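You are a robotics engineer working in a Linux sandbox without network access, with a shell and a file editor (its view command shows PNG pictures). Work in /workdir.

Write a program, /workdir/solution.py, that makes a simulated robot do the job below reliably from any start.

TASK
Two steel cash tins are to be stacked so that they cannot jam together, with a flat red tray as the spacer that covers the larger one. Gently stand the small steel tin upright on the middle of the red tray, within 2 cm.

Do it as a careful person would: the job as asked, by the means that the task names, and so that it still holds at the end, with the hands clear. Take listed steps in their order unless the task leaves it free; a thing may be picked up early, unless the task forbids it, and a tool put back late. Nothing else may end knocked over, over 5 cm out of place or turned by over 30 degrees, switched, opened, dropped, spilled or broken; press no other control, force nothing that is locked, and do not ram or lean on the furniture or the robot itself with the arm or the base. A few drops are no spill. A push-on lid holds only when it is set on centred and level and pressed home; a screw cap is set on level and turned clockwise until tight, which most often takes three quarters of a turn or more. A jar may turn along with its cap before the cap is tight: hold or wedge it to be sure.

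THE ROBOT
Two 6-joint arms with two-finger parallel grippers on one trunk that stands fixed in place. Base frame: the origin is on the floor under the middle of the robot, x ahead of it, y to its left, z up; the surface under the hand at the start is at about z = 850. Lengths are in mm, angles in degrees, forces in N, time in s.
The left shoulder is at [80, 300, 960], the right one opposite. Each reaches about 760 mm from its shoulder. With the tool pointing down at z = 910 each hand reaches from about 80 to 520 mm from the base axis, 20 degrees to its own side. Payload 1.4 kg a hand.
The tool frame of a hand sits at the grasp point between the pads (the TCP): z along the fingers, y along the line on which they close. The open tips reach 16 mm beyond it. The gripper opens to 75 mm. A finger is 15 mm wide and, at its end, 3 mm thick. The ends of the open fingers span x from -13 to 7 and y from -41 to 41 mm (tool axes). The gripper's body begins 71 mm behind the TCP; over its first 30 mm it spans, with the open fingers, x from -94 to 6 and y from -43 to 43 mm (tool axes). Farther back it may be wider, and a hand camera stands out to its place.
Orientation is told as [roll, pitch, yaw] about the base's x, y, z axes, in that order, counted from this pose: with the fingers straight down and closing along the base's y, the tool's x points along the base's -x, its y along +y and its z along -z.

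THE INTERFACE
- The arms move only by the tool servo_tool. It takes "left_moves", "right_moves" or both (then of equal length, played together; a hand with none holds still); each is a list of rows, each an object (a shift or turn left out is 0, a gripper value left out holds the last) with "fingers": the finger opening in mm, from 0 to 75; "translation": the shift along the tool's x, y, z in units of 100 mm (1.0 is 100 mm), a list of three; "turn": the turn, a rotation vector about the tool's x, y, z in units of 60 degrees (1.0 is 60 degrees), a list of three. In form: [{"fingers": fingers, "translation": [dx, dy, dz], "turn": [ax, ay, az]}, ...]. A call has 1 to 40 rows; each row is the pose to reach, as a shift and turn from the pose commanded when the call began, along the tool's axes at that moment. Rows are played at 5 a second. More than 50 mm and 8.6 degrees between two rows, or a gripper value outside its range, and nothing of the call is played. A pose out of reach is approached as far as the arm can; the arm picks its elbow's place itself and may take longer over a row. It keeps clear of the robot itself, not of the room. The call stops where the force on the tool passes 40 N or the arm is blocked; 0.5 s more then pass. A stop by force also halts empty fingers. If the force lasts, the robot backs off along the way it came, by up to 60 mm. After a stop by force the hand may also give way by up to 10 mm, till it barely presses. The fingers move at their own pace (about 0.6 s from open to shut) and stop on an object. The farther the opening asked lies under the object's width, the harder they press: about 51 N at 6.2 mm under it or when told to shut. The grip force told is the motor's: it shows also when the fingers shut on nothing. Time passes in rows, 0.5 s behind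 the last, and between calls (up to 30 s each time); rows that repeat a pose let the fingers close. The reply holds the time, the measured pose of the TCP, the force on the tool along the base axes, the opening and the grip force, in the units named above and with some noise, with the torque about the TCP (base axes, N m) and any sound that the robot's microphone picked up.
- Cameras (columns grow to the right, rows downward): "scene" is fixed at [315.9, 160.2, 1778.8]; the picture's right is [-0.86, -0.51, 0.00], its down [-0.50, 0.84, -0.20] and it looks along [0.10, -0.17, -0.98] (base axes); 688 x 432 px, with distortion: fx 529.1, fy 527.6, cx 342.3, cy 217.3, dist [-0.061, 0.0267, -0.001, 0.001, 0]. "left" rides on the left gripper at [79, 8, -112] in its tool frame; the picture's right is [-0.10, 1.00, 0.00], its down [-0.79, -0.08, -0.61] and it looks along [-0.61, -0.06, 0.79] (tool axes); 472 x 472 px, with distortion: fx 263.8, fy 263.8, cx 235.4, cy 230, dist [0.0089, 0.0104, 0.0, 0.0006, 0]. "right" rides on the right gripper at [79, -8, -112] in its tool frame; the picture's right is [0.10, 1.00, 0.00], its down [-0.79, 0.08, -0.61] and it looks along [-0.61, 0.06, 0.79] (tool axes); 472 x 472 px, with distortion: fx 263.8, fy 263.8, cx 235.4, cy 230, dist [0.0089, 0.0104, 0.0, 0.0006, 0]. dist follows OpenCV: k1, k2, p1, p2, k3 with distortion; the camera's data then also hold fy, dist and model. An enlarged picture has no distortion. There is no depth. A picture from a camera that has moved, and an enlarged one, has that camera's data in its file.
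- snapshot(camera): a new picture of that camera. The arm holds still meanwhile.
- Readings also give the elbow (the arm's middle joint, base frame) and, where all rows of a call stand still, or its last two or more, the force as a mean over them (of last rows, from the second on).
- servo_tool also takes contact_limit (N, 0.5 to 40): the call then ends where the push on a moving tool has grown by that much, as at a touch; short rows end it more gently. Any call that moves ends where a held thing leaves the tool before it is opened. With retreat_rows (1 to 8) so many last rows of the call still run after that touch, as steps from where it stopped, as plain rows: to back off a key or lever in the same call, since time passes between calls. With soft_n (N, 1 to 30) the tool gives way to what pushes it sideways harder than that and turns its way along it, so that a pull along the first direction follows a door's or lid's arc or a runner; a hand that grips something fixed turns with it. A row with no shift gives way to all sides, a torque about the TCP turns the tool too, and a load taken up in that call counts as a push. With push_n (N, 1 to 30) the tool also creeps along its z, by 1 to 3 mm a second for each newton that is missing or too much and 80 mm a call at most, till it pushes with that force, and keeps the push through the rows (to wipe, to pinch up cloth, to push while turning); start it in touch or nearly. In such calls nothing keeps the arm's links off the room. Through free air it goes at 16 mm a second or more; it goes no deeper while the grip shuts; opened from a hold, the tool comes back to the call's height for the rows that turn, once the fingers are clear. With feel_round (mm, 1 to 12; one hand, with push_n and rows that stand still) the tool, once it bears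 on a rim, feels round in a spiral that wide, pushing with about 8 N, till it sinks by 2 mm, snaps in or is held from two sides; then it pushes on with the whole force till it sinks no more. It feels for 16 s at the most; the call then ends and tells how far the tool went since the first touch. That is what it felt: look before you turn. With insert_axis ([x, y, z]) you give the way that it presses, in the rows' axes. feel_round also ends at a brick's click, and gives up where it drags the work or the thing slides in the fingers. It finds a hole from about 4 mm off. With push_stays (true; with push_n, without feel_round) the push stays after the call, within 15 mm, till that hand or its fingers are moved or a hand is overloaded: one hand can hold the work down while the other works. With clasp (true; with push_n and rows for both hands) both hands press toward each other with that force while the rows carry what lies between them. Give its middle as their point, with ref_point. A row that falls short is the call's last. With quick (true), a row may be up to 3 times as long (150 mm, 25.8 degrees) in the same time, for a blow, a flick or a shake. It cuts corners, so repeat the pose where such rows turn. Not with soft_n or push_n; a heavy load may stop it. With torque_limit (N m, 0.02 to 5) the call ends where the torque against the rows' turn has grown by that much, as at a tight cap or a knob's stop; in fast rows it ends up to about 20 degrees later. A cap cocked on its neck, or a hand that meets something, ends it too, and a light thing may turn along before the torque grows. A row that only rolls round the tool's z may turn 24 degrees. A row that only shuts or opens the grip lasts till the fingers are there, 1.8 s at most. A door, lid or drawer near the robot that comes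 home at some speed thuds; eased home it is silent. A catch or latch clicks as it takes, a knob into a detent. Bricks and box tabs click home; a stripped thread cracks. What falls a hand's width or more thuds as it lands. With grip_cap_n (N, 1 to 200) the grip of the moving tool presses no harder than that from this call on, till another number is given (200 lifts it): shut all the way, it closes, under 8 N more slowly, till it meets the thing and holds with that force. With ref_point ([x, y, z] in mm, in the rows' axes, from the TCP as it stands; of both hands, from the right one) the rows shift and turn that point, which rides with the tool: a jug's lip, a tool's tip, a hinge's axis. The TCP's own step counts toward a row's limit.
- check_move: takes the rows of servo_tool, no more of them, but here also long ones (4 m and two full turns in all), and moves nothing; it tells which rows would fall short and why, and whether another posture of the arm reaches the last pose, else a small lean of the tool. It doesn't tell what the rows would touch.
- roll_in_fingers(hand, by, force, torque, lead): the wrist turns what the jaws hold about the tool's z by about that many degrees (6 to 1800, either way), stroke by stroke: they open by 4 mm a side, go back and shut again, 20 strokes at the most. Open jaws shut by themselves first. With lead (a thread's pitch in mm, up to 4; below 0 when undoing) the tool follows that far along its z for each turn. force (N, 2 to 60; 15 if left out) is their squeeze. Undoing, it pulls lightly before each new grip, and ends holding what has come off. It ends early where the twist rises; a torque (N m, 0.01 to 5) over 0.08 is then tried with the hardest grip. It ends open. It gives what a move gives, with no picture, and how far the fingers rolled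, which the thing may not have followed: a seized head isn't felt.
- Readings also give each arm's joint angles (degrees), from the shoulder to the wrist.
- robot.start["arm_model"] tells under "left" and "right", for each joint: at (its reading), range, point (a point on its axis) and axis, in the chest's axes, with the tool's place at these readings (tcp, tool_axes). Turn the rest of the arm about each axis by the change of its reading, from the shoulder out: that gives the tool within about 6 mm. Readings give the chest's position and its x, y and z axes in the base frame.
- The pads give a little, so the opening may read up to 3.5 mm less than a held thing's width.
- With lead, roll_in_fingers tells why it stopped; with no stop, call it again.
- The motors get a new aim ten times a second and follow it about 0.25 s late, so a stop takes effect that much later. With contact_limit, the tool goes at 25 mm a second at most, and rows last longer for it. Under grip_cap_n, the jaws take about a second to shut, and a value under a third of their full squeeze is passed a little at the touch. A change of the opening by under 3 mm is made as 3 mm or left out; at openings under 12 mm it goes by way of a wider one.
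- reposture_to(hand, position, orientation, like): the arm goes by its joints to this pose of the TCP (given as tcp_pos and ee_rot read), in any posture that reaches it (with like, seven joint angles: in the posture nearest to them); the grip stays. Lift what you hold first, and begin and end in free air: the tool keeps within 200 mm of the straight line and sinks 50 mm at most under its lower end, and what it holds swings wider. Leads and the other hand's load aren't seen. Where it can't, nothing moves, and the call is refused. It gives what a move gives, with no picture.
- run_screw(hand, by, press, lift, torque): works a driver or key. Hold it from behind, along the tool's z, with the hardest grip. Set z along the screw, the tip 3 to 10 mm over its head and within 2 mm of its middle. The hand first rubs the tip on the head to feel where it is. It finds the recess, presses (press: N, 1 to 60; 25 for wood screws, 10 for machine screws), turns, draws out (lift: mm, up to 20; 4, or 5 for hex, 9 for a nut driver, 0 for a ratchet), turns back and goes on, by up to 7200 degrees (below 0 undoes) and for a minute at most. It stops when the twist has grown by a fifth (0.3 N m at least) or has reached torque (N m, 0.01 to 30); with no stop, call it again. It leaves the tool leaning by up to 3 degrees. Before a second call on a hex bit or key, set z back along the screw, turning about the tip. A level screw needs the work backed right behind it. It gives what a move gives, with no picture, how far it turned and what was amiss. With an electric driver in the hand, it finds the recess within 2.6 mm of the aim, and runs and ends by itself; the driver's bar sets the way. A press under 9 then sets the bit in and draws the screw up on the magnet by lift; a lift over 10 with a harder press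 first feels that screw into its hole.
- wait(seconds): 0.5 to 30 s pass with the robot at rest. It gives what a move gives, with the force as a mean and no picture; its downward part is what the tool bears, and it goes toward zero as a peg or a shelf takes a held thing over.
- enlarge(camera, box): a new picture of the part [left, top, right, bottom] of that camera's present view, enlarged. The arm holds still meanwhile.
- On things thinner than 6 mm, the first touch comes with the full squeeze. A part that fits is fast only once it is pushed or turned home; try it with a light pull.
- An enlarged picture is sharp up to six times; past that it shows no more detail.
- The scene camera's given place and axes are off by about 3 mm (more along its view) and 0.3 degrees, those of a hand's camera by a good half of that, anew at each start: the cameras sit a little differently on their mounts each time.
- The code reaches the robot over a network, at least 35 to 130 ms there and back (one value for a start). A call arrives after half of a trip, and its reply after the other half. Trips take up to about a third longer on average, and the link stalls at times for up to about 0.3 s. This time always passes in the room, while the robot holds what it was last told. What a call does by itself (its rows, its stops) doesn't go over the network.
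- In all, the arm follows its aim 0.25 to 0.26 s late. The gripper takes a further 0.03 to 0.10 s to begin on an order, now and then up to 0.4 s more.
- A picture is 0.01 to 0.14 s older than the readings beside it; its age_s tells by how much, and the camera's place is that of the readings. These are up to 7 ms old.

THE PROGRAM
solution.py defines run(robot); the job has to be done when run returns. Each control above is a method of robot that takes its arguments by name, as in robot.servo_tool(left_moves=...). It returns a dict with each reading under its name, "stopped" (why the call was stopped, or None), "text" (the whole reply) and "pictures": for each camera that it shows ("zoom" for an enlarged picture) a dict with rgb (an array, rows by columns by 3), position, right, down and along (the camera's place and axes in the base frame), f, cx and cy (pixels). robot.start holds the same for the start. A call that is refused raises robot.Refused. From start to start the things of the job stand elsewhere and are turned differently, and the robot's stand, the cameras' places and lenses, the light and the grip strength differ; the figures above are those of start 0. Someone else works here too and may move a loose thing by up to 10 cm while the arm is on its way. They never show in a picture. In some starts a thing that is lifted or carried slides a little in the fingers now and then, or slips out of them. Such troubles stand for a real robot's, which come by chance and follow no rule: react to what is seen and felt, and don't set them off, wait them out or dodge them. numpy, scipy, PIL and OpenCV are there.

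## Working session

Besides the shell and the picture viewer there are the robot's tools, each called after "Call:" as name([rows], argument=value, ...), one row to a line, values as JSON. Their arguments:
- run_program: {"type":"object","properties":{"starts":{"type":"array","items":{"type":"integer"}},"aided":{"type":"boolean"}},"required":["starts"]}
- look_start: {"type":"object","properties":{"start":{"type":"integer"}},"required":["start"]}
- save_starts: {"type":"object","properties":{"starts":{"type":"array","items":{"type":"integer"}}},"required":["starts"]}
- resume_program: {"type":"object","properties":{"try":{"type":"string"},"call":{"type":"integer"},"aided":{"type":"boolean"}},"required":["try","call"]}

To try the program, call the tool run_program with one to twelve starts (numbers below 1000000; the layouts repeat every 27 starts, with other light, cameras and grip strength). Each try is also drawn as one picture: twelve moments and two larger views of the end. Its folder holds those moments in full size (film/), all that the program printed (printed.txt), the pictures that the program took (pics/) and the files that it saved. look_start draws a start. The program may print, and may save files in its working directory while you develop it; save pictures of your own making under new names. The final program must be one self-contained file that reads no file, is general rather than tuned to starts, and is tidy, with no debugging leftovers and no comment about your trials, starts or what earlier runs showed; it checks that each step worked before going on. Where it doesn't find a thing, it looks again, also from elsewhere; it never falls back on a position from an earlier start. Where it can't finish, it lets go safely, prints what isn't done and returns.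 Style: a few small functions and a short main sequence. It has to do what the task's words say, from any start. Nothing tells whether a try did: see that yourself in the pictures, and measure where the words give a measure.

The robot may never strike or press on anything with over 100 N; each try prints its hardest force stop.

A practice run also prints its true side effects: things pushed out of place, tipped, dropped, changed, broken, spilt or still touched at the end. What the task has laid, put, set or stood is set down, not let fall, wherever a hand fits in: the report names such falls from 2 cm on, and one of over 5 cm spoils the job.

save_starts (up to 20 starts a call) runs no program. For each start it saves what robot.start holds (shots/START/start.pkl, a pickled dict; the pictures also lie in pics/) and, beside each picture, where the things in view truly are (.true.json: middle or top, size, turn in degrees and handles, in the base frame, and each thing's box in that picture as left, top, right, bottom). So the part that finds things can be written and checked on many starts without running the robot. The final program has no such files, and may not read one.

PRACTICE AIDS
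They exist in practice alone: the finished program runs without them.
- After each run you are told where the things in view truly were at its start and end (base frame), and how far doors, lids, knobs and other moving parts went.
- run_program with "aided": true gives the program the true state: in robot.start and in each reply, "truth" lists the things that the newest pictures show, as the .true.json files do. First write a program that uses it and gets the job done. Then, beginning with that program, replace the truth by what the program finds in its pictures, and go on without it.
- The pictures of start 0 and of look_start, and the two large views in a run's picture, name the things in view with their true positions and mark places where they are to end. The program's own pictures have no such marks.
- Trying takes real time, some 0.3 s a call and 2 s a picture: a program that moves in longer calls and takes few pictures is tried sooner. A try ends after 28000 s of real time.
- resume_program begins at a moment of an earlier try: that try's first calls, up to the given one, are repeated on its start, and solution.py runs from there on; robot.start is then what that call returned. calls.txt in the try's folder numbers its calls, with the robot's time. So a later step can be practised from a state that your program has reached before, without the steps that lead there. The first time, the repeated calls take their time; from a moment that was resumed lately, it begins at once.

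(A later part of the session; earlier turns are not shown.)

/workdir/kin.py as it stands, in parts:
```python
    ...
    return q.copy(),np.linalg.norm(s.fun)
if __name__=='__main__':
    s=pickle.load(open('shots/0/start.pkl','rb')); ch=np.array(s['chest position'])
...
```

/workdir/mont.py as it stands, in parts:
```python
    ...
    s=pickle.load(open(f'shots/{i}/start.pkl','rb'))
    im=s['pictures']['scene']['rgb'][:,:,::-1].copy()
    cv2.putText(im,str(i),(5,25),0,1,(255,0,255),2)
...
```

```bash
cd /workdir; ls runs/003_start0 runs/003_start0/pics; cat runs/003_start0/printed.txt | cut -c1-260 | grep -v '^right_\|^chest'; cat runs/003_start0/calls.txt | cut -c1-150 | head -50
```

```text
runs/003_start0:
calls.txt
film
film.png
log.pkl
pics
printed.txt
solution.py

runs/003_start0/pics:
000_left.json
000_left.png
000_right.json
000_right.png
000_scene.json
000_scene.png
001_zoom.json
001_zoom.png
002_zoom.json
002_zoom.png
007_left.json
007_left.png
008_scene.json
008_scene.png
009_zoom.json
009_zoom.png
012_left.json
012_left.png
013_zoom.json
013_zoom.png
016_left.json
016_left.png
017_zoom.json
017_zoom.png
020_left.json
020_left.png
021_zoom.json
021_zoom.png
024_left.json
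024_left.png
025_zoom.json
025_zoom.png
028_left.json
028_left.png
029_zoom.json
029_zoom.png
032_left.json
032_left.png
033_zoom.json
033_zoom.png
035_left.json
035_left.png
038_left.json
038_left.png
040_scene.json
040_scene.png
041_zoom.json
041_zoom.png
<class 'list'>
4.30 times; it has an f, cx and cy of its own
{'position': array([ 315.9,  160.2, 1778.8]), 'right': array([-0.8608, -0.509 ,  0.    ]), 'down': array([-0.4986,  0.8431, -0.2013]), 'along': array([ 0.1024, -0.1732, -0.9795]), 'f': 2274.8, 'cx': 440.4, 'cy': 516.2, 'age_s': 0.016, 'rgb': (433, 688, 3)}
up want [398.2 300.5 955.6] got [396.6 300.9 949.1] [-0.5, 0.4, 0.0] F [-1.3, 0.1, -1.6] w 75.1 0.1 stop None t 1.5 pics []
time: 1.5
left_tcp_pos: [396.6, 300.9, 949.1]
left_ee_rot: [-0.5, 0.4, 0.0]
left_force: [-1.3, 0.1, -1.6]
left_ft_torque: [0.04, -0.04, 0.02]
left_width: 75.1
left_grasp_force: 0.1
left_joint angles: [-0.4, 24.7, 0.0, 81.5, 74.2, 89.5, -0.3]
left_elbow: [190.0, 301.1, 1199.9]
left joints allow a turn about the tool's z of: [120.0, -120.0]
stand want [440. -49. 961.] got [438.4 -46.4 969.4] [0.0, -45.4, -0.4] F [-4.0, 4.8, -0.6] w 50.0 0.0 stop None t 5.3 pics []
stand2 want [440. -49. 961.] got [440.7 -49.8 962.4] [-0.1, -45.2, -0.1] F [0.6, -0.9, 1.5] w 50.0 0.1 stop None t 6.3 pics []
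    [('cash tin', [510.0, -90.0, 867.0], -90.0, 0), ('cash tray', [550.0, 100.0, 890.0], 0.0, 0), ('cash tin', [550.0, 100.0, 867.0], -90.0, 0)]
    [('cash tin', [510.0, -90.0, 867.0], -90.0, 0), ('cash tray', [550.0, 100.0, 890.0], 0.0, 0), ('cash tin', [550.0, 100.0, 867.0], -90.0, 0)]
hover want [510. -49. 926.] got [509.4 -49.2 925.3] [0.5, -45.3, 0.4] F [-5.2, 4.9, -2.0] w 50.0 0.0 stop None t 8.2 pics []
hover2 want [510. -49. 926.] got [511.5 -51.2 926.1] [-0.5, -45.3, 0.3] F [-0.1, -1.1, 1.3] w 50.0 0.0 stop None t 9.2 pics []
    [('cash tin', [510.0, -90.0, 867.0], -90.0, 0), ('cash tray', [550.0, 100.0, 890.0], 0.0, 0), ('cash tin', [550.0, 100.0, 867.0], -90.0, 0)]
down want [510. -49. 881.] got [510.6 -49.5 888.3] [-0.4, -45.1, 0.3] F [0.3, -0.7, 1.9] w 50.0 0.1 stop None t 11.9 pics []
    [('cash tin', [510.0, -90.0, 867.0], -90.0, 0), ('cash tray', [550.0, 100.0, 890.0], 0.0, 0), ('cash tin', [550.0, 100.0, 867.0], -90.0, 0)]
grip want [510.6 -49.5 888.3] got [510.1 -49.4 883.5] [-0.6, -45.0, 0.2] F [-1.1, 0.6, 1.1] w 2.4 31.7 stop None t 15.2 pics []
time: 15.2
left_tcp_pos: [510.1, -49.4, 883.5]
left_ee_rot: [-0.6, -45.0, 0.2]
left_force: [-1.1, 0.6, 1.1]
left_mean force: [0.17, -0.72, 1.13]
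left_ft_torque: [0.03, 0.07, 0.02]
left_width: 2.4
left_grasp_force: 31.7
left_joint angles: [43.7, 46.7, 0.0, 68.2, 28.9, 118.9, 34.1]
left_elbow: [212.9, 153.0, 1141.3]
left joints allow a turn about the tool's z of: [150.0, -80.0]
grip2 want [510.1 -49.4 883.5] got [510.1 -49.4 883.5] [-0.6, -45.0, 0.2] F [-1.1, 0.2, 0.7] w 2.4 32.4 stop None t 16.2 pics []
    [('cash tin', [512.0, -83.0, 868.0], -88.0, 1), ('cash tray', [550.0, 100.0, 890.0], 0.0, 0), ('cash tin', [550.0, 100.0, 867.0], -90.0, 0)]
lift want [510. -49. 941.] got [508.6 -47.2 929.9] [1.2, -43.7, -0.9] F [-3.6, 4.3, -3.0] w 2.4 31.4 stop None t 18.1 pics []
    [('cash tin', [510.0, -81.0, 913.0], -88.0, 1), ('cash tray', [550.0, 100.0, 890.0], 0.0, 0), ('cash tin', [550.0, 100.0, 867.0], -90.0, 0)]
carry want [550. 141. 943.] got [548.5 140.8 939.1] [0.5, -44.3, -0.2] F [8.1, -3.1, -0.1] w 2.4 31.7 stop None t 21.1 pics []
carry2 want [550. 141. 943.] got [548.9 140.8 940.4] [0.4, -44.6, 0.0] F [3.4, -2.6, -0.9] w 2.4 31.4 stop None t 22.1 pics []
    [('cash tin', [548.0, 103.0, 926.0], -88.0, 2), ('cash tray', [550.0, 100.0, 890.0], 0.0, 0)]
lower want [550. 141. 908.] got [550.1 140.1 934.5] [-0.4, -45.1, 0.1] F [0.4, -0.8, -1.3] w 2.4 31.7 stop stopped in row 4 (left hand): the force on the tool changed by as much as was asked; the commanded pose now lies on the row's line, as far along as the t
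time: 23.5
left_tcp_pos: [550.1, 140.1, 934.5]
left_ee_rot: [-0.4, -45.1, 0.1]
left_force: [0.4, -0.8, -1.3]
left_ft_torque: [0.01, 0.01, 0.01]
left_width: 2.4
left_grasp_force: 31.7
left_joint angles: [21.5, 26.5, 0.0, 90.9, 19.6, 104.8, 15.6]
left_elbow: [188.0, 249.1, 1196.1]
left joints allow a turn about the tool's z of: [130.0, -100.0]
stopped in row 4 (left hand): the force on the tool changed by as much as was asked; the commanded pose now lies on the row's line, as far along as the tool got
    [('cash tin', [549.0, 102.0, 921.0], -88.0, 2), ('cash tray', [550.0, 100.0, 890.0], 0.0, 0)]
open want [550.1 140.1 934.5] got [553.  139.  935.7] [-1.0, -46.1, 0.6] F [3.9, -2.4, 0.8] w 20.2 0.1 stop None t 24.9 pics []
    [('cash tin', [549.0, 102.0, 905.0], -88.0, 0), ('cash tray', [550.0, 100.0, 890.0], 0.0, 0)]
off want [550. 141. 978.] got [549.2 141.1 972.8] [-0.3, -44.9, 0.1] F [-0.4, 0.1, -2.0] w 20.2 0.0 stop None t 26.5 pics []
off2 want [420. 201. 998.] got [ 425.4  198.1 1008. ] [-0.2, -46.0, 0.3] F [2.2, -2.4, 1.0] w 20.2 0.1 stop None t 28.5 pics []
    [('cash tin', [549.0, 102.0, 905.0], -88.0, 0), ('cash tray', [550.0, 100.0, 890.0], 0.0, 0), ('cash tin', [550.0, 100.0, 867.0], -90.0, 0)]
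    [('cash tin', [549.0, 102.0, 905.0], -88.0, 0), ('cash tray', [550.0, 100.0, 890.0], 0.0, 0), ('cash tin', [550.0, 100.0, 867.0], -90.0, 0)]
1 0.1 s enlarge
2 0.1 s enlarge
3 1.5 s servo_tool
4 5.3 s servo_tool
5 6.3 s servo_tool
6 6.4 s snapshot
7 6.4 s snapshot
8 6.6 s enlarge
9 8.2 s servo_tool
10 9.2 s servo_tool
11 9.3 s snapshot
12 9.3 s enlarge
13 11.9 s servo_tool
14 12.0 s snapshot
15 12.1 s enlarge
16 15.2 s servo_tool
17 16.2 s servo_tool
18 16.3 s snapshot
19 16.3 s enlarge
20 18.1 s servo_tool
21 18.2 s snapshot
22 18.3 s enlarge
23 21.1 s servo_tool
24 22.1 s servo_tool
25 22.1 s snapshot
26 22.2 s enlarge
27 23.5 s servo_tool
28 23.6 s snapshot
29 23.7 s enlarge
30 24.9 s servo_tool
31 24.9 s snapshot
32 26.5 s servo_tool
33 28.5 s servo_tool
34 28.6 s snapshot
35 28.6 s snapshot
36 28.7 s enlarge
```

View /workdir/runs/003_start0/film.png

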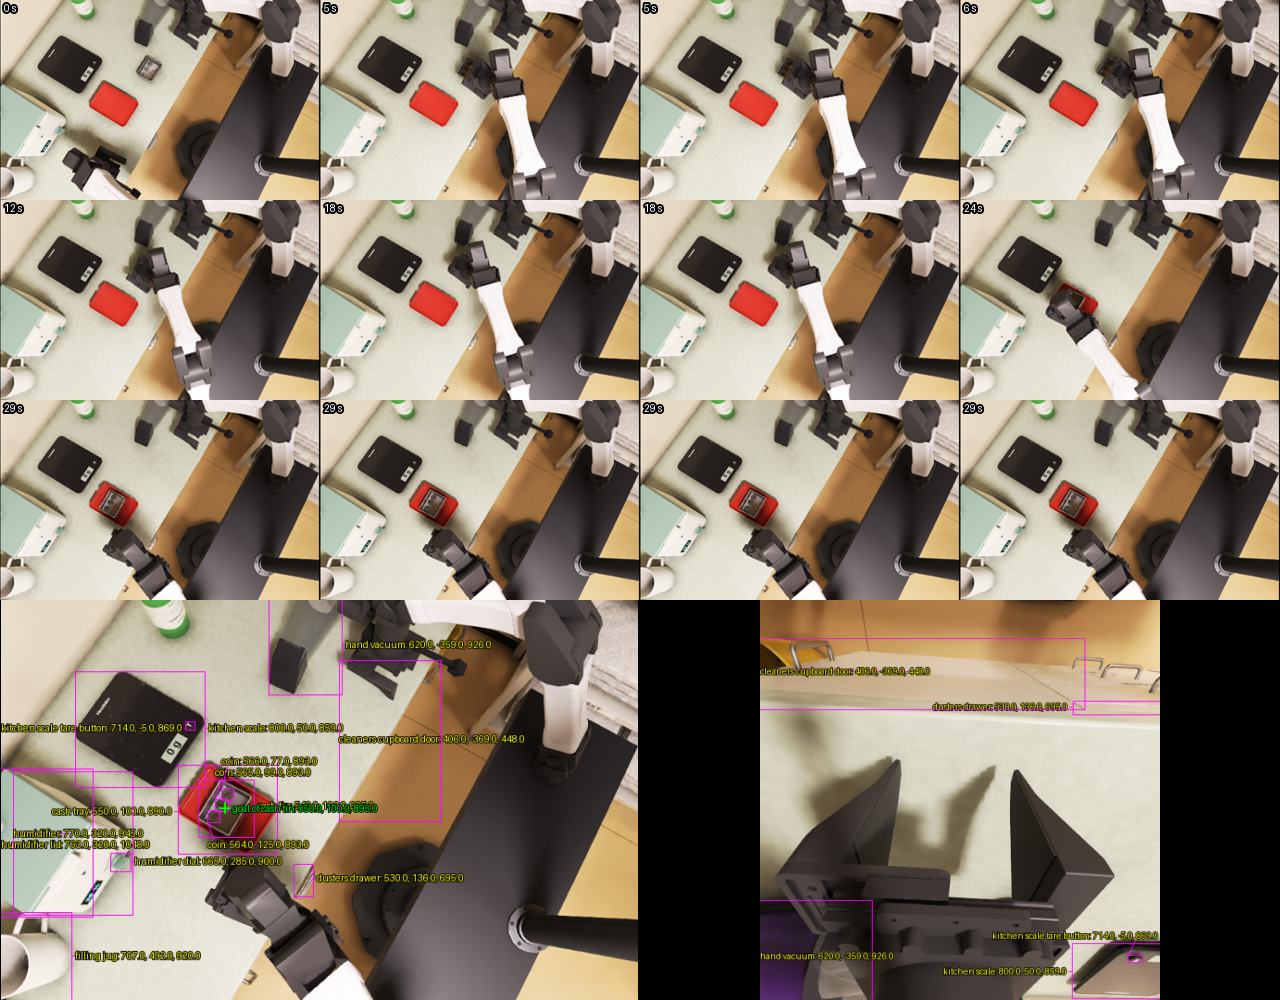

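```bash
cd /workdir; cat > sheet.py <<'E'
import pickle,sys,numpy as np,cv2
def sheet(ims,path,cols=3):
    h=max(i.shape[0] for i in ims); w=max(i.shape[1] for i in ims)
    ims=[cv2.copyMakeBorder(i,0,h-i.shape[0],0,w-i.shape[1],0) for i in ims]
    while len(ims)%cols: ims.append(np.zeros_like(ims[0]))
    cv2.imwrite(path,np.vstack([np.hstack(ims[r:r+cols]) for r in range(0,len(ims),cols)]))
if __name__=='__main__':
    L=pickle.load(open(sys.argv[1]+'/log.pkl','rb'))
    for pre in sys.argv[2:]:
        ims=[]
        for tag,r in L:
            if tag.startswith(pre):
                for c,p in r['pictures'].items():
                    im=p['rgb'][:,:,::-1].copy()
                    if c in('left','right'): im=im[::-1,::-1].copy()
                    cv2.putText(im,tag,(5,25),0,.8,(255,0,255),2); ims.append(im)
        sheet(ims,f'pics/{pre}.png',3 if pre[0]=='z' else 4)
E
python3 sheet.py runs/003_start0 z_ h_
```

```text
(no output)
```

View /workdir/pics/z_.png

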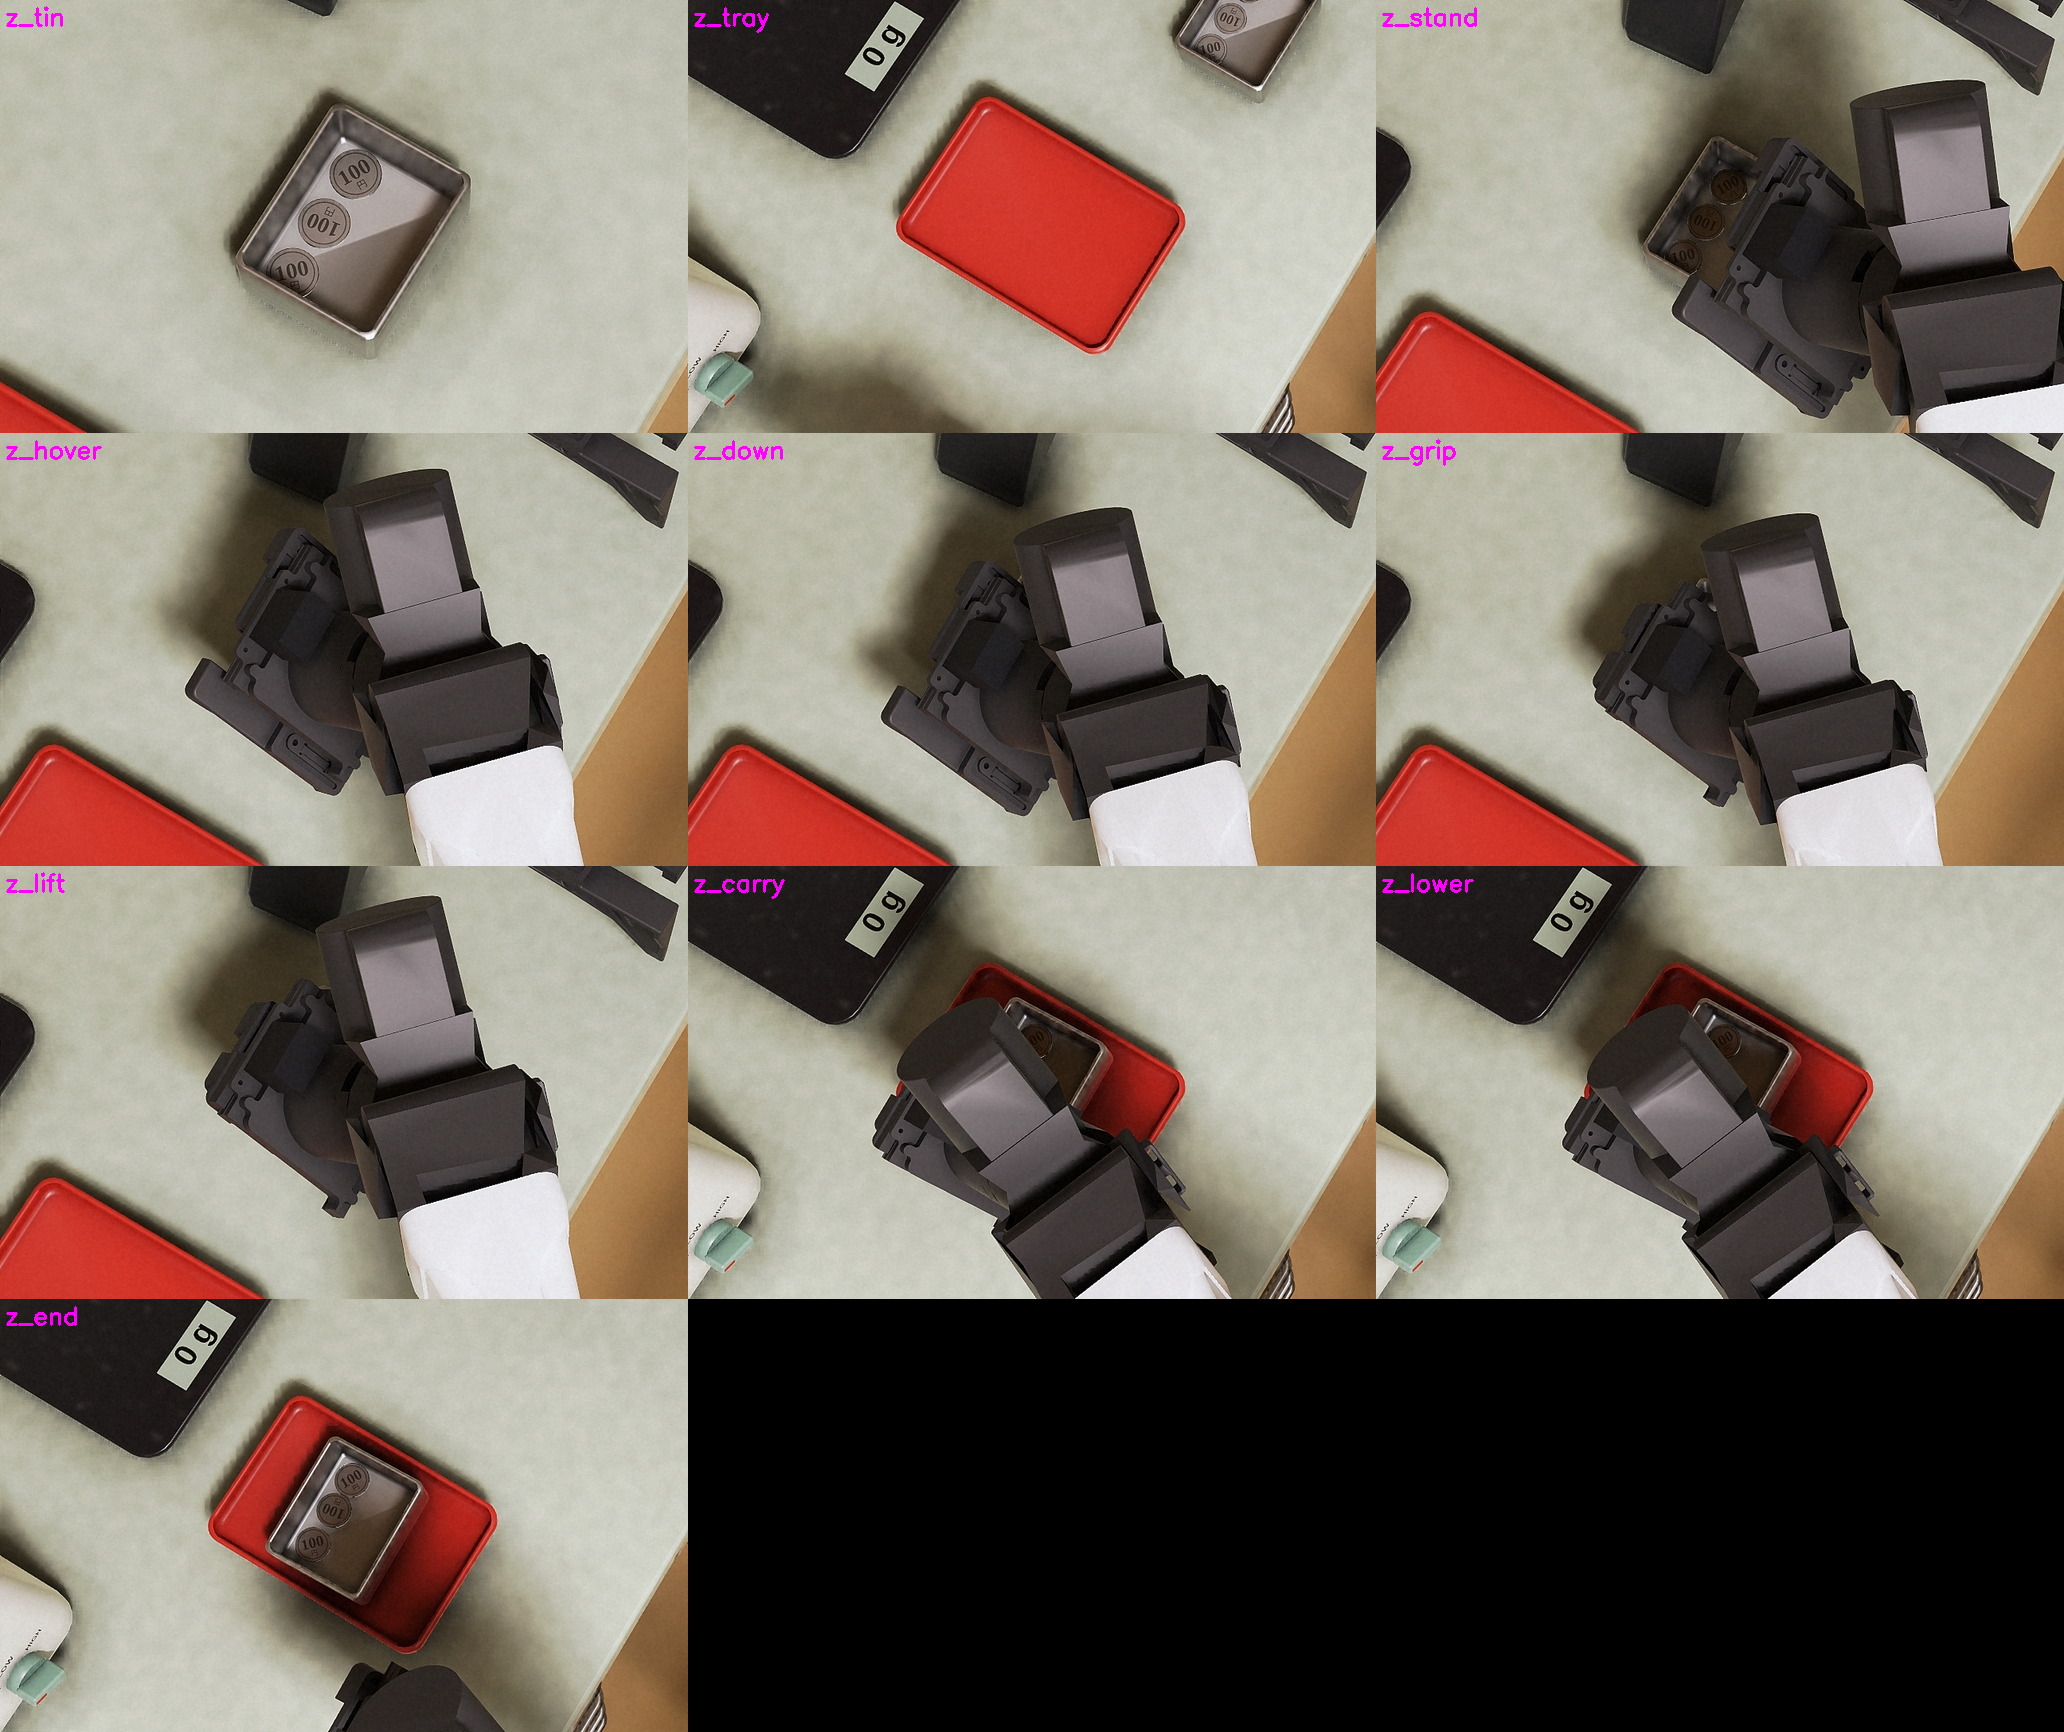

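View /workdir/pics/h_.png

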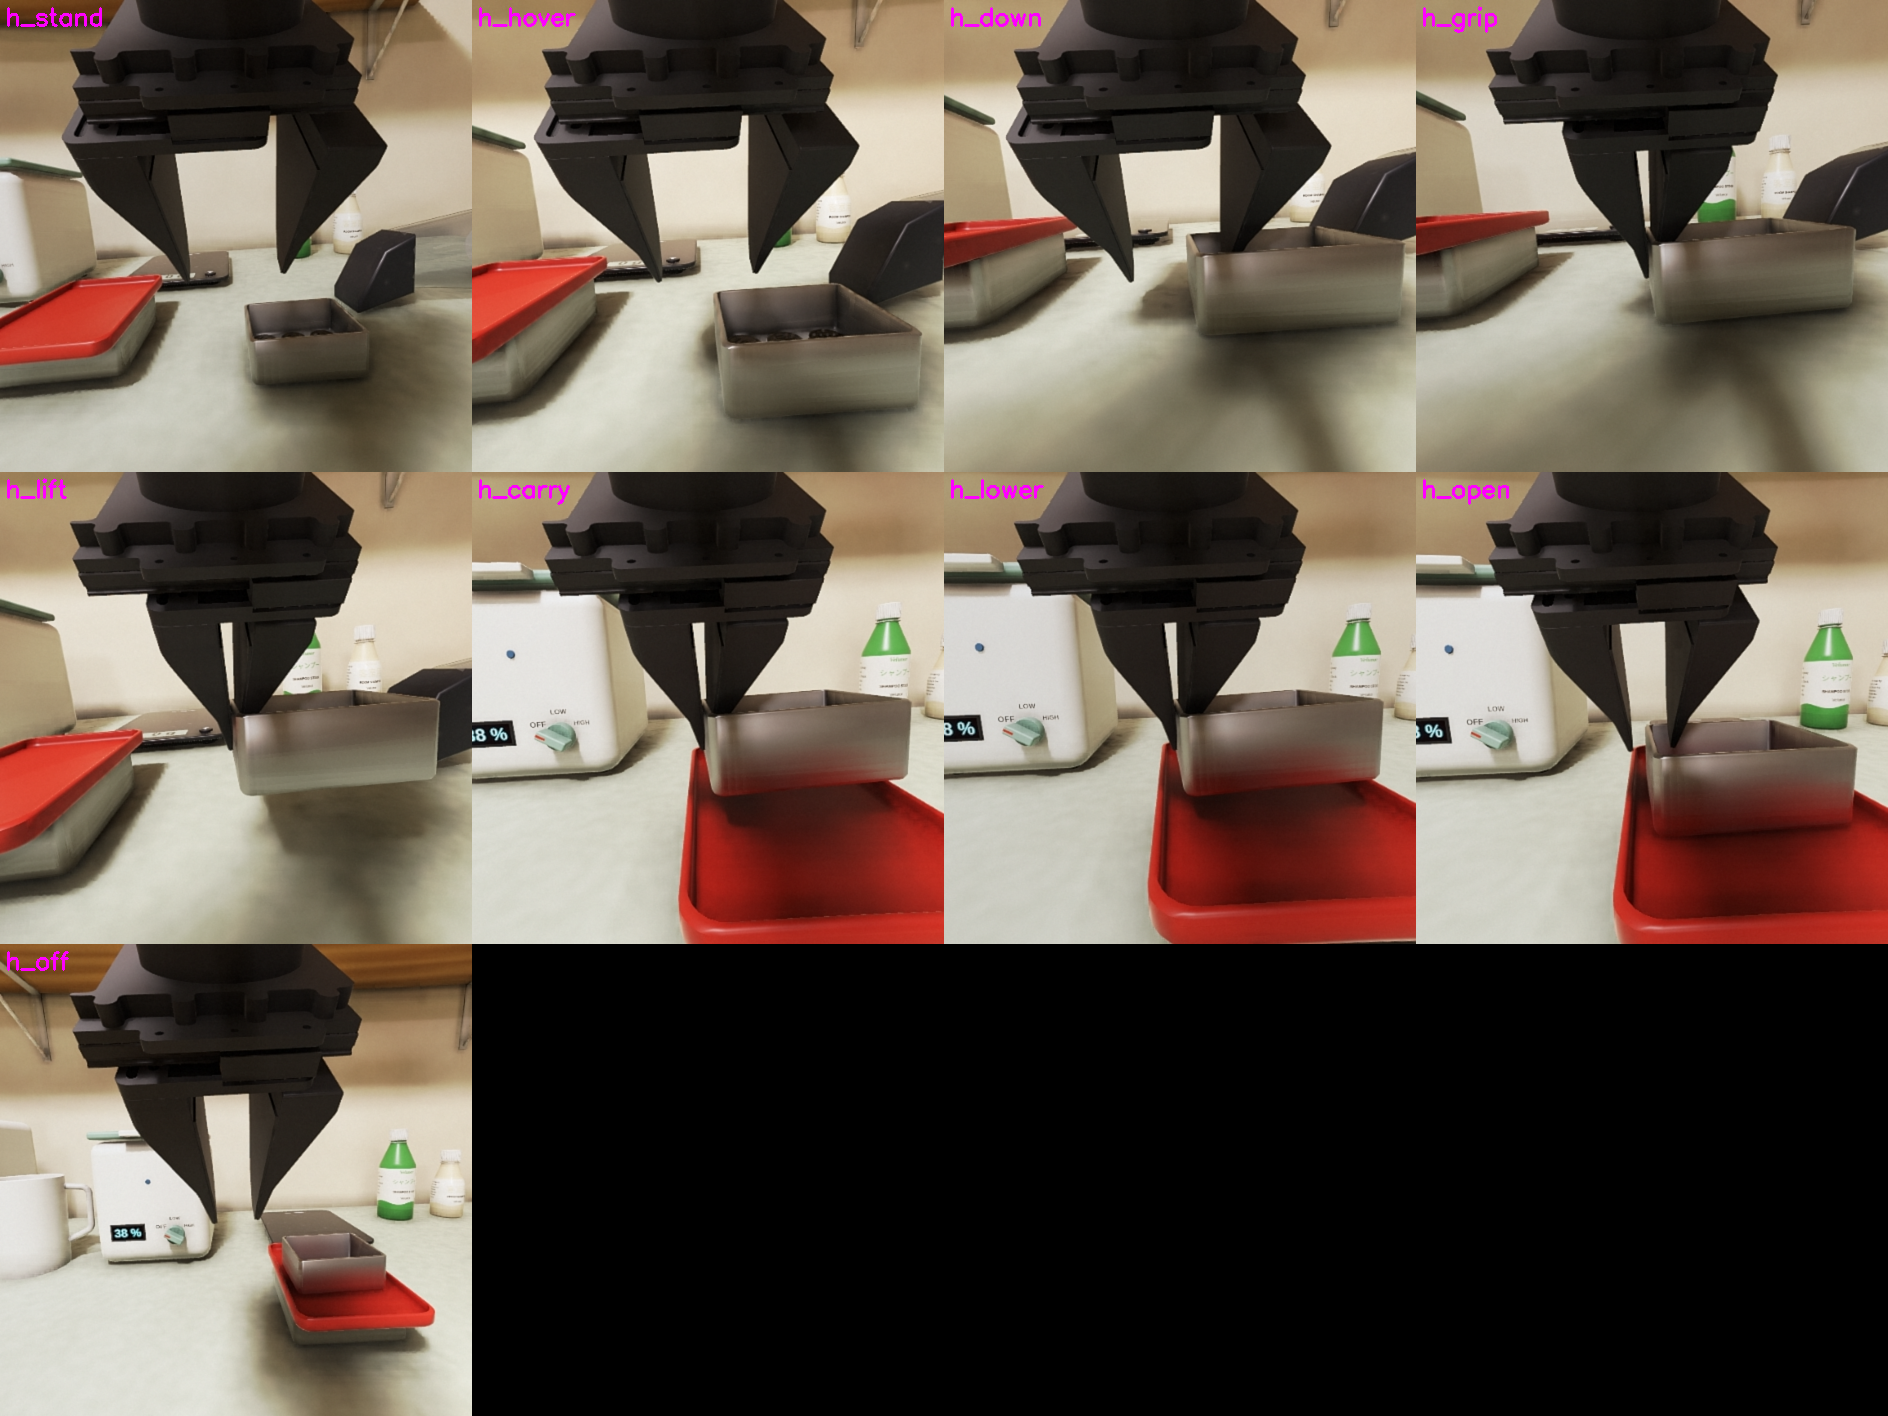

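```bash
cd /workdir; cat > solution.py <<'E'
import numpy as np, pickle
from scipy.spatial.transform import Rotation as Rot
DOWN=np.diag([-1.,1,-1])
LOG=[]
def rot(axis,deg): return Rot.from_rotvec(np.asarray(axis,float)*np.radians(deg)).as_matrix()
def tool_axes(az,tilt): return rot([0,0,1],az)@rot([0,1,0],-tilt)@DOWN
def project(pic,P):
    d=np.atleast_2d(P)-pic['position']; z=d@pic['along']
    return np.c_[d@pic['right']/z*pic['f']+pic['cx'],d@pic['down']/z*pic['f']+pic['cy']]
class Arm:
    def __init__(s,robot,hand,r): s.robot=robot; s.hand=hand; s.r=r; s.cp=s.p; s.cR=s.R
    @property
    def p(s): return np.array(s.r[s.hand+'_tcp_pos'])
    @property
    def R(s): return Rot.from_euler('xyz',s.r[s.hand+'_ee_rot'],degrees=True).as_matrix()@DOWN
    def row(s,p,R): return {'translation':list(s.cR.T@(p-s.cp)/100),'turn':list(np.degrees(Rot.from_matrix(s.cR.T@R).as_rotvec())/60)}
    def move(s,p=None,R=None,fingers=None,step=25,tag='',rest=1,**kw):
        p=s.cp if p is None else np.array(p,float); R=s.cR if R is None else R
        t=s.cR.T@(p-s.cp); w=np.degrees(Rot.from_matrix(s.cR.T@R).as_rotvec())
        n=int(min(36,max(1,np.ceil(max(np.linalg.norm(t)/step,np.linalg.norm(w)/6)))))
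        rows=[{'translation':list(t*k/100),'turn':list(w*k/60)} for k in list(np.arange(1,n+1)/n)+[1]*rest]
        if fingers is not None:
            for r in rows: r['fingers']=fingers
        s.r=s.robot.servo_tool(**{s.hand+'_moves':rows},**kw)
        s.cp,s.cR=p,R
        h=s.hand
        print(tag,'cmd',p.round(1),'off',(s.p-p).round(1),s.r[h+'_ee_rot'],'F',s.r[h+'_force'],s.r.get(h+'_mean force'),'w',s.r[h+'_width'],s.r[h+'_grasp_force'],'t',s.r['time'],s.r['stopped'] or '')
        extra=[l for l in s.r['text'].split('\n') if not l.startswith(('left','right','time','chest'))]
        if extra: print('   !!',extra)
        LOG.append((tag,s.r))
        return s.r
S={}
def note(r):
    T=r['truth']
    for t in T:
        if t['name']=='cash tin' and t['size'][0]<90: S['tin']=t
        if t['name']=='cash tray': S['tray']=t
    print('      ',[(k,t['centre'],t['yaw'],t['tilt']) for k,t in S.items()])
def zoom(robot,c,tag,half=70):
    u,v=project(robot.start['pictures']['scene'],c)[0]
    r=robot.enlarge(camera='scene',box=[max(0,int(u-half)),max(0,int(v-half)),int(u+half),min(432,int(v+half))])
    LOG.append((tag,r)); return r
def snap(robot,cam,tag):
    r=robot.snapshot(camera=cam); LOG.append((tag,r)); note(r)
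    return r
def run(robot):
    LOG.append(('start',robot.start)); note(robot.start)
    try: job(robot)
    finally: pickle.dump(LOG,open('log.pkl','wb'))
def job(robot):
    tin=np.array(S['tin']['centre']); tray=np.array(S['tray']['centre'])
    zoom(robot,tin,'z_tin',60)
    hand,side=('left',1) if tray[1]>60 else ('right',-1)
    a=Arm(robot,hand,robot.start); tilt=45
    a.move(a.p+[0,0,70],tag='up')
    def grasp():
        az=(S['tin']['yaw']+90+90)%180-90
        Rz=rot([0,0,1],az)
        return np.array(S['tin']['centre'])+Rz@[0,side*40.5,13],tool_axes(az,tilt),Rz
    g,R,Rz=grasp()
    print(robot.check_move(**{hand+'_moves':[a.row(g,R),a.row(g+[250,0,0],R),a.row(g,tool_axes(130,45))]}))
    a.move(g+Rz@[-70,0,80],R,fingers=44,tag='stand',rest=3)
    snap(robot,hand,'h_stand')
    for k in range(3):
        g,R,Rz=grasp()
        a.move(g+Rz@[-10,0,45],R,tag='hover',rest=3)
        snap(robot,hand,'h_hover')
        if np.linalg.norm(grasp()[0]-g)<3: break
    a.move(g,R,step=8,tag='down',rest=3)
    snap(robot,hand,'h_down')
    a.move(fingers=0,tag='grip',rest=2)
    snap(robot,hand,'h_grip')
    z0=a.p[2]
    a.move(g+[0,0,65],R,step=12,tag='lift',rest=3)
    snap(robot,hand,'h_lift')
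    def goal():
        Rz=rot([0,0,1],(S['tray']['yaw']+90)%180-90)
        return np.r_[S['tray']['centre'][:2],z0+38]+Rz@[0,side*40.5,0],Rz@tool_axes(0,tilt)
    q,R=goal()
    a.move(q+[-50,0,35],R,step=20,tag='pre',rest=3)
    snap(robot,hand,'h_pre')
    q,R=goal()
    a.move(q+[0,0,25],R,step=12,tag='carry',rest=3)
    snap(robot,hand,'h_carry')
    a.move(q+[0,0,9],R,step=5,tag='lower',rest=2)
    for dz in (6,3,0,-3,-6,-9,-12):
        a.move(q+[0,0,dz],R,step=3,tag='lower%d'%dz,rest=2)
        if dz in (3,-9): snap(robot,hand,'h_lower')
        if a.r[hand+'_force'][2]>15: break
    a.move(fingers=16,tag='open')
    snap(robot,hand,'h_open')
    a.move(q+[0,0,50],R,step=12,tag='off')
    a.move(q+[-150,side*60,70],R,tag='off2')
    snap(robot,hand,'h_off'); snap(robot,'scene','s_end'); zoom(robot,S['tray']['centre'],'z_end',80)
E
```

```text
(no output)
```

Call:
run_program(starts=[1,3,7,8,9,10,12,13,15,16,25,26], aided=true)

```text
start 1: the program ran to its end; ended at 34 s after 34 calls; force stops 0; side effects: none; picture: runs/004_start1/film.png
truly, at the start (base frame, mm): cash tin middle [510.0, 10.0, 867.0], turned -90.0 degrees; cash tray middle [550.0, 200.0, 890.0], turned 0.0 degrees; cash tin middle [550.0, 200.0, 867.0], turned -90.0 degrees; hand vacuum middle [620.0, -259.0, 926.0], turned -85.0 degrees; dusters drawer middle [530.0, 236.0, 695.0], slid to 0.0 (shut 0.0, open 336.0); humidifier dial middle [665.0, 385.0, 900.0], turned to 0.0 degrees (shut 0.0, open 120.0); coin middle [526.0, 36.0, 855.0], turned -136.0 degrees; coin middle [526.0, -16.0, 855.0], turned -118.0 degrees; coin middle [526.0, 10.0, 855.0], turned 8.0 degrees; kitchen scale tare button middle [714.0, 95.0, 869.0], slid to -0.0 (shut 0.0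, open 2.0); humidifier middle [770.0, 420.0, 945.0], turned -90.0 degrees; bin bags drawer middle [530.0, 236.0, 515.0], slid to 0.0 (shut 0.0, open 336.0); humidifier lid middle [763.0, 420.0, 1048.0], turned to -0.0 degrees (shut 0.0, open 100.0); kitchen scale middle [800.0, 150.0, 859.0], turned -90.0 degrees; filling jug middle [707.0, 592.0, 920.0], turned 110.0 degrees; cleaners cupboard door middle [406.0, -269.0, 448.0], turned to 0.0 degrees (shut 0.0, open 100.0)
truly, at the end (base frame, mm): cash tin middle [554.0, 198.0, 905.0], turned -88.0 degrees; cash tray middle [550.0, 200.0, 890.0], turned 0.0 degrees; coin middle [568.0, 224.0, 893.0], turned -134.0 degrees; coin middle [569.0, 198.0, 893.0], turned 9.0 degrees; cash tin middle [550.0, 200.0, 867.0], turned -90.0 degrees; hand vacuum middle [620.0, -259.0, 926.0], turned -85.0 degrees; coin middle [570.0, 172.0, 893.0], turned -117.0 degrees; humidifier dial middle [665.0, 385.0, 900.0], turned to 0.0 degrees (shut 0.0, open 120.0); dusters drawer middle [530.0, 236.0, 695.0], slid to 0.0 (shut 0.0, open 336.0); humidifier lid middle [763.0, 420.0, 1048.0], turned to -0.0 degrees (shut 0.0, open 100.0); kitchen scale tare button middle [714.0, 95.0, 869.0], slid to -0.0 (shut 0.0, open 2.0); humidifier middle [770.0, 420.0, 945.0], turned -90.0 degrees; filling jug middle [707.0, 592.0, 920.0], turned 110.0 degrees; cleaners cupboard door middle [406.0, -269.0, 448.0], turned to 0.0 degrees (shut 0.0, open 100.0); kitchen scale middle [800.0, 150.0, 859.0], turned -90.0 degrees
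truly, parts that move: dusters drawer slides from 0 (shut) to 336 (open) mm: 0 at the start, 0 to 0 on the way, 0 at the end; humidifier dial turns from 0 (shut) to 120 (open) degrees: 0 at the start, 0 to 0 on the way, 0 at the end; kitchen scale tare button slides from 0 (shut) to 2 (open) mm: -0 at the start, -0 to -0 on the way, -0 at the end; bin bags drawer slides from 0 (shut) to 336 (open) mm: 0 at the start, 0 to 0 on the way, 0 at the end; humidifier lid turns from 0 (shut) to 100 (open) degrees: -0 at the start, -0 to -0 on the way, -0 at the end; cleaners cupboard door turns from 0 (shut) to 100 (open) degrees: 0 at the start, 0 to 0 on the way, 0 at the end
 [510.   50.5 945. ] off [ -3.9   1.6 -14.6] [1.5, -43.4, -1.1] F [0.0, 0.5, -3.3] [-0.19, 0.37, -3.86] w 2.1 57.3 t 13.3 
       [('tin', [506.0, 14.0, 909.0], -88.0, 3), ('tray', [550.0, 200.0, 890.0], 0.0, 0)]
pre cmd [500.  240.5 959.2] off [-2.   0.  -6.7] [0.7, -43.4, -0.4] F [4.0, -1.4, 0.2] [4.18, -1.23, -0.06] w 2.1 56.9 t 16.5 
       [('tin', [497.0, 199.0, 932.0], -88.0, 3), ('tray', [550.0, 200.0, 890.0], 0.0, 0)]
carry cmd [550.  240.5 949.2] off [-3.5  0.6 -1.5] [0.4, -44.6, -0.2] F [-4.0, 0.8, -1.5] [-5.98, 0.35, -1.89] w 2.1 56.5 t 18.7 
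       [('tin', [546.0, 199.0, 927.0], -88.0, 2), ('tray', [550.0, 200.0, 890.0], 0.0, 0)]
lower cmd [550.  240.5 933.2] off [-1.8  0.1  2. ] [0.4, -44.6, -0.2] F [-1.3, -2.1, 1.4] [0.36, -0.21, 1.74] w 2.1 56.8 t 20.6 
lower6 cmd [550.  240.5 930.2] off [-2.8  0.5  1.7] [0.4, -44.5, -0.2] F [-0.6, 0.1, 1.0] [-0.67, -0.91, 1.21] w 2.1 56.9 t 21.8 
lower3 cmd [550.  240.5 927.2] off [-1.9  0.3  2.4] [0.4, -44.6, -0.2] F [0.5, -0.4, 1.0] [-1.11, -0.36, 1.46] w 2.1 57.3 t 22.9 
       [('tin', [547.0, 199.0, 909.0], -88.0, 2), ('tray', [550.0, 200.0, 890.0], 0.0, 0)]
lower0 cmd [550.  240.5 924.2] off [-1.2  0.1  2.5] [0.4, -44.7, -0.2] F [0.8, -0.2, 1.8] [1.44, -0.42, 1.62] w 2.1 57.0 t 24.2 
lower-3 cmd [550.  240.5 921.2] off [-0.3  0.1  4.9] [0.3, -45.1, -0.1] F [0.3, -0.9, 1.1] [0.11, -0.62, 2.25] w 2.1 56.9 t 25.3 
lower-6 cmd [550.  240.5 918.2] off [ 0.7 -0.1  7.2] [0.1, -45.5, 0.0] F [-0.9, -0.8, 2.4] [-0.33, -0.11, 2.07] w 2.1 57.0 t 26.5 
lower-9 cmd [550.  240.5 915.2] off [ 2.3 -0.3  9.8] [0.0, -46.0, 0.0] F [-0.1, 0.2, 2.3] [-1.67, -0.14, 3.17] w 2.1 57.2 t 27.7 
       [('tin', [552.0, 198.0, 905.0], -88.0, 0), ('tray', [550.0, 200.0, 890.0], 0.0, 0)]
lower-12 cmd [550.  240.5 912.2] off [ 3.3 -0.7 12.6] [-0.1, -46.4, 0.1] F [-0.6, -0.2, 2.7] [-0.52, -0.59, 3.71] w 2.1 57.1 t 28.9 
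open cmd [550.  240.5 912.2] off [ 2.1 -0.4 10.7] [0.0, -46.2, 0.1] F [-1.4, -0.2, 1.6] [-0.78, -0.01, 2.67] w 16.1 0.2 t 30.1 
       [('tin', [554.0, 198.0, 905.0], -88.0, 0), ('tray', [550.0, 200.0, 890.0], 0.0, 0)]
off cmd [550.  240.5 974.2] off [-0.2  0.  -8.7] [0.4, -44.2, -0.2] F [-0.1, 0.1, -2.0] None w 16.1 0.1 t 32.1 
off2 cmd [400.  300.5 994.2] off [ 3.7 -0.6  2.1] [0.3, -45.4, 0.1] F [5.3, -1.3, 2.1] None w 16.1 0.0 t 34.3 
       [('tin', [554.0, 198.0, 905.0], -88.0, 0), ('tray', [550.0, 200.0, 890.0], 0.0, 0)]
       [('tin', [554.0, 198.0, 905.0], -88.0, 0), ('tray', [550.0, 200.0, 890.0], 0.0, 0)]

start 3: the program ran to its end; ended at 34 s after 34 calls; force stops 0; side effects: none; picture: runs/004_start3/film.png
truly, at the start (base frame, mm): cash tin middle [510.0, -90.0, 867.0], turned -90.0 degrees; cash tray middle [550.0, 100.0, 890.0], turned 0.0 degrees; coin middle [526.0, -116.0, 855.0], turned -118.0 degrees; coin middle [526.0, -90.0, 855.0], turned 8.0 degrees; hand vacuum middle [620.0, -359.0, 926.0], turned -85.0 degrees; cash tin middle [550.0, 100.0, 867.0], turned -90.0 degrees; coin middle [526.0, -64.0, 855.0], turned -136.0 degrees; humidifier dial middle [665.0, 285.0, 900.0], turned to 0.0 degrees (shut 0.0, open 120.0); dusters drawer middle [530.0, 136.0, 695.0], slid to 0.0 (shut 0.0, open 336.0); filling jug middle [707.0, 492.0, 920.0], turned 110.0 degrees; humidifier middle [770.0, 320.0, 945.0], turned -90.0 degrees; humidifier lid middle [763.0, 320.0, 1048.0], turned to -0.0 degrees (shut 0.0, open 100.0); kitchen scale tare button middle [714.0, -5.0, 869.0], slid to -0.0 (shut 0.0, open 2.0); bin bags drawer middle [530.0, 136.0, 515.0], slid to 0.0 (shut 0.0, open 336.0); cleaners cupboard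 door middle [406.0, -369.0, 448.0], turned to 0.0 degrees (shut 0.0, open 100.0)
truly, at the end (base frame, mm): cash tin middle [508.0, -94.0, 867.0], turned -88.0 degrees; cash tray middle [550.0, 100.0, 890.0], turned 0.0 degrees; cash tin middle [550.0, 100.0, 867.0], turned -90.0 degrees; coin middle [529.0, -121.0, 855.0], turned -101.0 degrees; coin middle [527.0, -96.0, 855.0], turned 20.0 degrees; hand vacuum middle [620.0, -359.0, 926.0], turned -85.0 degrees; coin middle [523.0, -73.0, 855.0], turned -132.0 degrees; humidifier dial middle [665.0, 285.0, 900.0], turned to 0.0 degrees (shut 0.0, open 120.0); dusters drawer middle [530.0, 136.0, 695.0], slid to 0.0 (shut 0.0, open 336.0); humidifier lid middle [763.0, 320.0, 1048.0], turned to -0.0 degrees (shut 0.0, open 100.0); kitchen scale tare button middle [714.0, -5.0, 869.0], slid to -0.0 (shut 0.0, open 2.0); humidifier middle [770.0, 320.0, 945.0], turned -90.0 degrees; filling jug middle [707.0, 492.0, 920.0], turned 110.0 degrees; kitchen scale middle [800.0, 50.0, 859.0], turned -90.0 degrees; cleaners cupboard door middle [406.0, -369.0, 448.0], turned to 0.0 degrees (shut 0.0, open 100.0)
truly, parts that move: humidifier dial turns from 0 (shut) to 120 (open) degrees: 0 at the start, 0 to 0 on the way, 0 at the end; dusters drawer slides from 0 (shut) to 336 (open) mm: 0 at the start, 0 to 0 on the way, 0 at the end; humidifier lid turns from 0 (shut) to 100 (open) degrees: -0 at the start, -0 to -0 on the way, -0 at the end; kitchen scale tare button slides from 0 (shut) to 2 (open) mm: -0 at the start, -0 to -0 on the way, -0 at the end; bin bags drawer slides from 0 (shut) to 336 (open) mm: 0 at the start, 0 to 0 on the way, 0 at the end; cleaners cupboard door turns from 0 (shut) to 100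 (open) degrees: 0 at the start, 0 to 0 on the way, 0 at the end
n row 5 (left hand): the held thing left the tool; the commanded pose is now the measured one']
       [('tin', [508.0, -94.0, 867.0], -88.0, 0), ('tray', [550.0, 100.0, 890.0], 0.0, 0)]
pre cmd [500.  140.5 959.9] off [ -0.7  -1.5 -25.7] [1.2, -44.1, -0.3] F [4.5, -3.3, 0.8] [4.94, -3.02, 0.43] w 0.0 40.9 t 16.5 
       [('tin', [508.0, -94.0, 867.0], -88.0, 0), ('tray', [550.0, 100.0, 890.0], 0.0, 0)]
carry cmd [550.  140.5 949.9] off [ -3.3  -1.  -21.9] [0.7, -44.7, -0.1] F [-5.0, 1.5, -0.6] [-5.63, 1.58, -0.79] w 0.0 40.7 t 18.8 
       [('tin', [508.0, -94.0, 867.0], -88.0, 0), ('tray', [550.0, 100.0, 890.0], 0.0, 0)]
lower cmd [550.  140.5 933.9] off [  0.   -0.4 -15.5] [0.4, -45.1, 0.1] F [-0.4, -0.9, 1.9] [-0.15, -0.55, 2.23] w 0.0 40.6 t 20.6 
lower6 cmd [550.  140.5 930.9] off [ -0.1   0.1 -15.1] [0.4, -45.2, 0.1] F [0.5, -1.3, 2.2] [0.19, -1.27, 2.08] w 0.0 40.8 t 21.7 
lower3 cmd [550.  140.5 927.9] off [  0.3  -0.1 -15.5] [0.5, -45.1, 0.1] F [-0.9, -0.6, 2.7] [0.03, -0.29, 1.92] w 0.0 40.3 t 23.0 
       [('tin', [508.0, -94.0, 867.0], -88.0, 0), ('tray', [550.0, 100.0, 890.0], 0.0, 0)]
lower0 cmd [550.  140.5 924.9] off [  0.3   0.  -15.2] [0.5, -45.1, 0.1] F [0.4, -0.2, 1.7] [-0.2, -0.28, 2.16] w 0.0 41.2 t 24.2 
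lower-3 cmd [550.  140.5 921.9] off [  0.7  -0.3 -15.5] [0.5, -45.1, 0.1] F [0.0, -0.3, 1.9] [1.32, -1.19, 1.66] w 0.0 41.0 t 25.3 
lower-6 cmd [550.  140.5 918.9] off [  0.6  -0.5 -15.5] [0.5, -45.1, 0.1] F [0.1, -0.8, 2.4] [0.68, -0.96, 2.12] w 0.0 40.6 t 26.5 
lower-9 cmd [550.  140.5 915.9] off [  0.6   0.1 -14.8] [0.5, -45.2, 0.1] F [0.0, -0.3, 2.0] [0.31, -0.44, 2.59] w 0.0 40.9 t 27.6 
       [('tin', [508.0, -94.0, 867.0], -88.0, 0), ('tray', [550.0, 100.0, 890.0], 0.0, 0)]
lower-12 cmd [550.  140.5 912.9] off [  0.    0.  -16.6] [0.6, -44.9, -0.1] F [-1.7, -0.5, 1.3] [-1.35, 0.4, 1.8] w 0.0 41.4 t 28.9 
open cmd [550.  140.5 912.9] off [  0.    0.1 -16.6] [0.6, -44.9, 0.0] F [-2.0, 0.7, 0.3] [-2.13, 0.74, 0.68] w 16.0 0.0 t 30.0 
       [('tin', [508.0, -94.0, 867.0], -88.0, 0), ('tray', [550.0, 100.0, 890.0], 0.0, 0)]
off cmd [550.  140.5 974.9] off [ -1.7   0.9 -32.6] [1.3, -43.8, -0.8] F [-0.1, 0.6, -2.0] None w 16.0 0.1 t 32.0 
off2 cmd [400.  200.5 994.9] off [  4.4  -2.3 -20.3] [0.5, -45.2, -0.5] F [3.8, -1.0, 2.1] None w 16.0 0.1 t 34.2 
       [('tin', [508.0, -94.0, 867.0], -88.0, 0), ('tray', [550.0, 100.0, 890.0], 0.0, 0)]
       [('tin', [508.0, -94.0, 867.0], -88.0, 0), ('tray', [550.0, 100.0, 890.0], 0.0, 0)]

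start 7: the program ran to its end; ended at 36 s after 34 calls; force stops 0; side effects: none; picture: runs/004_start7/film.png
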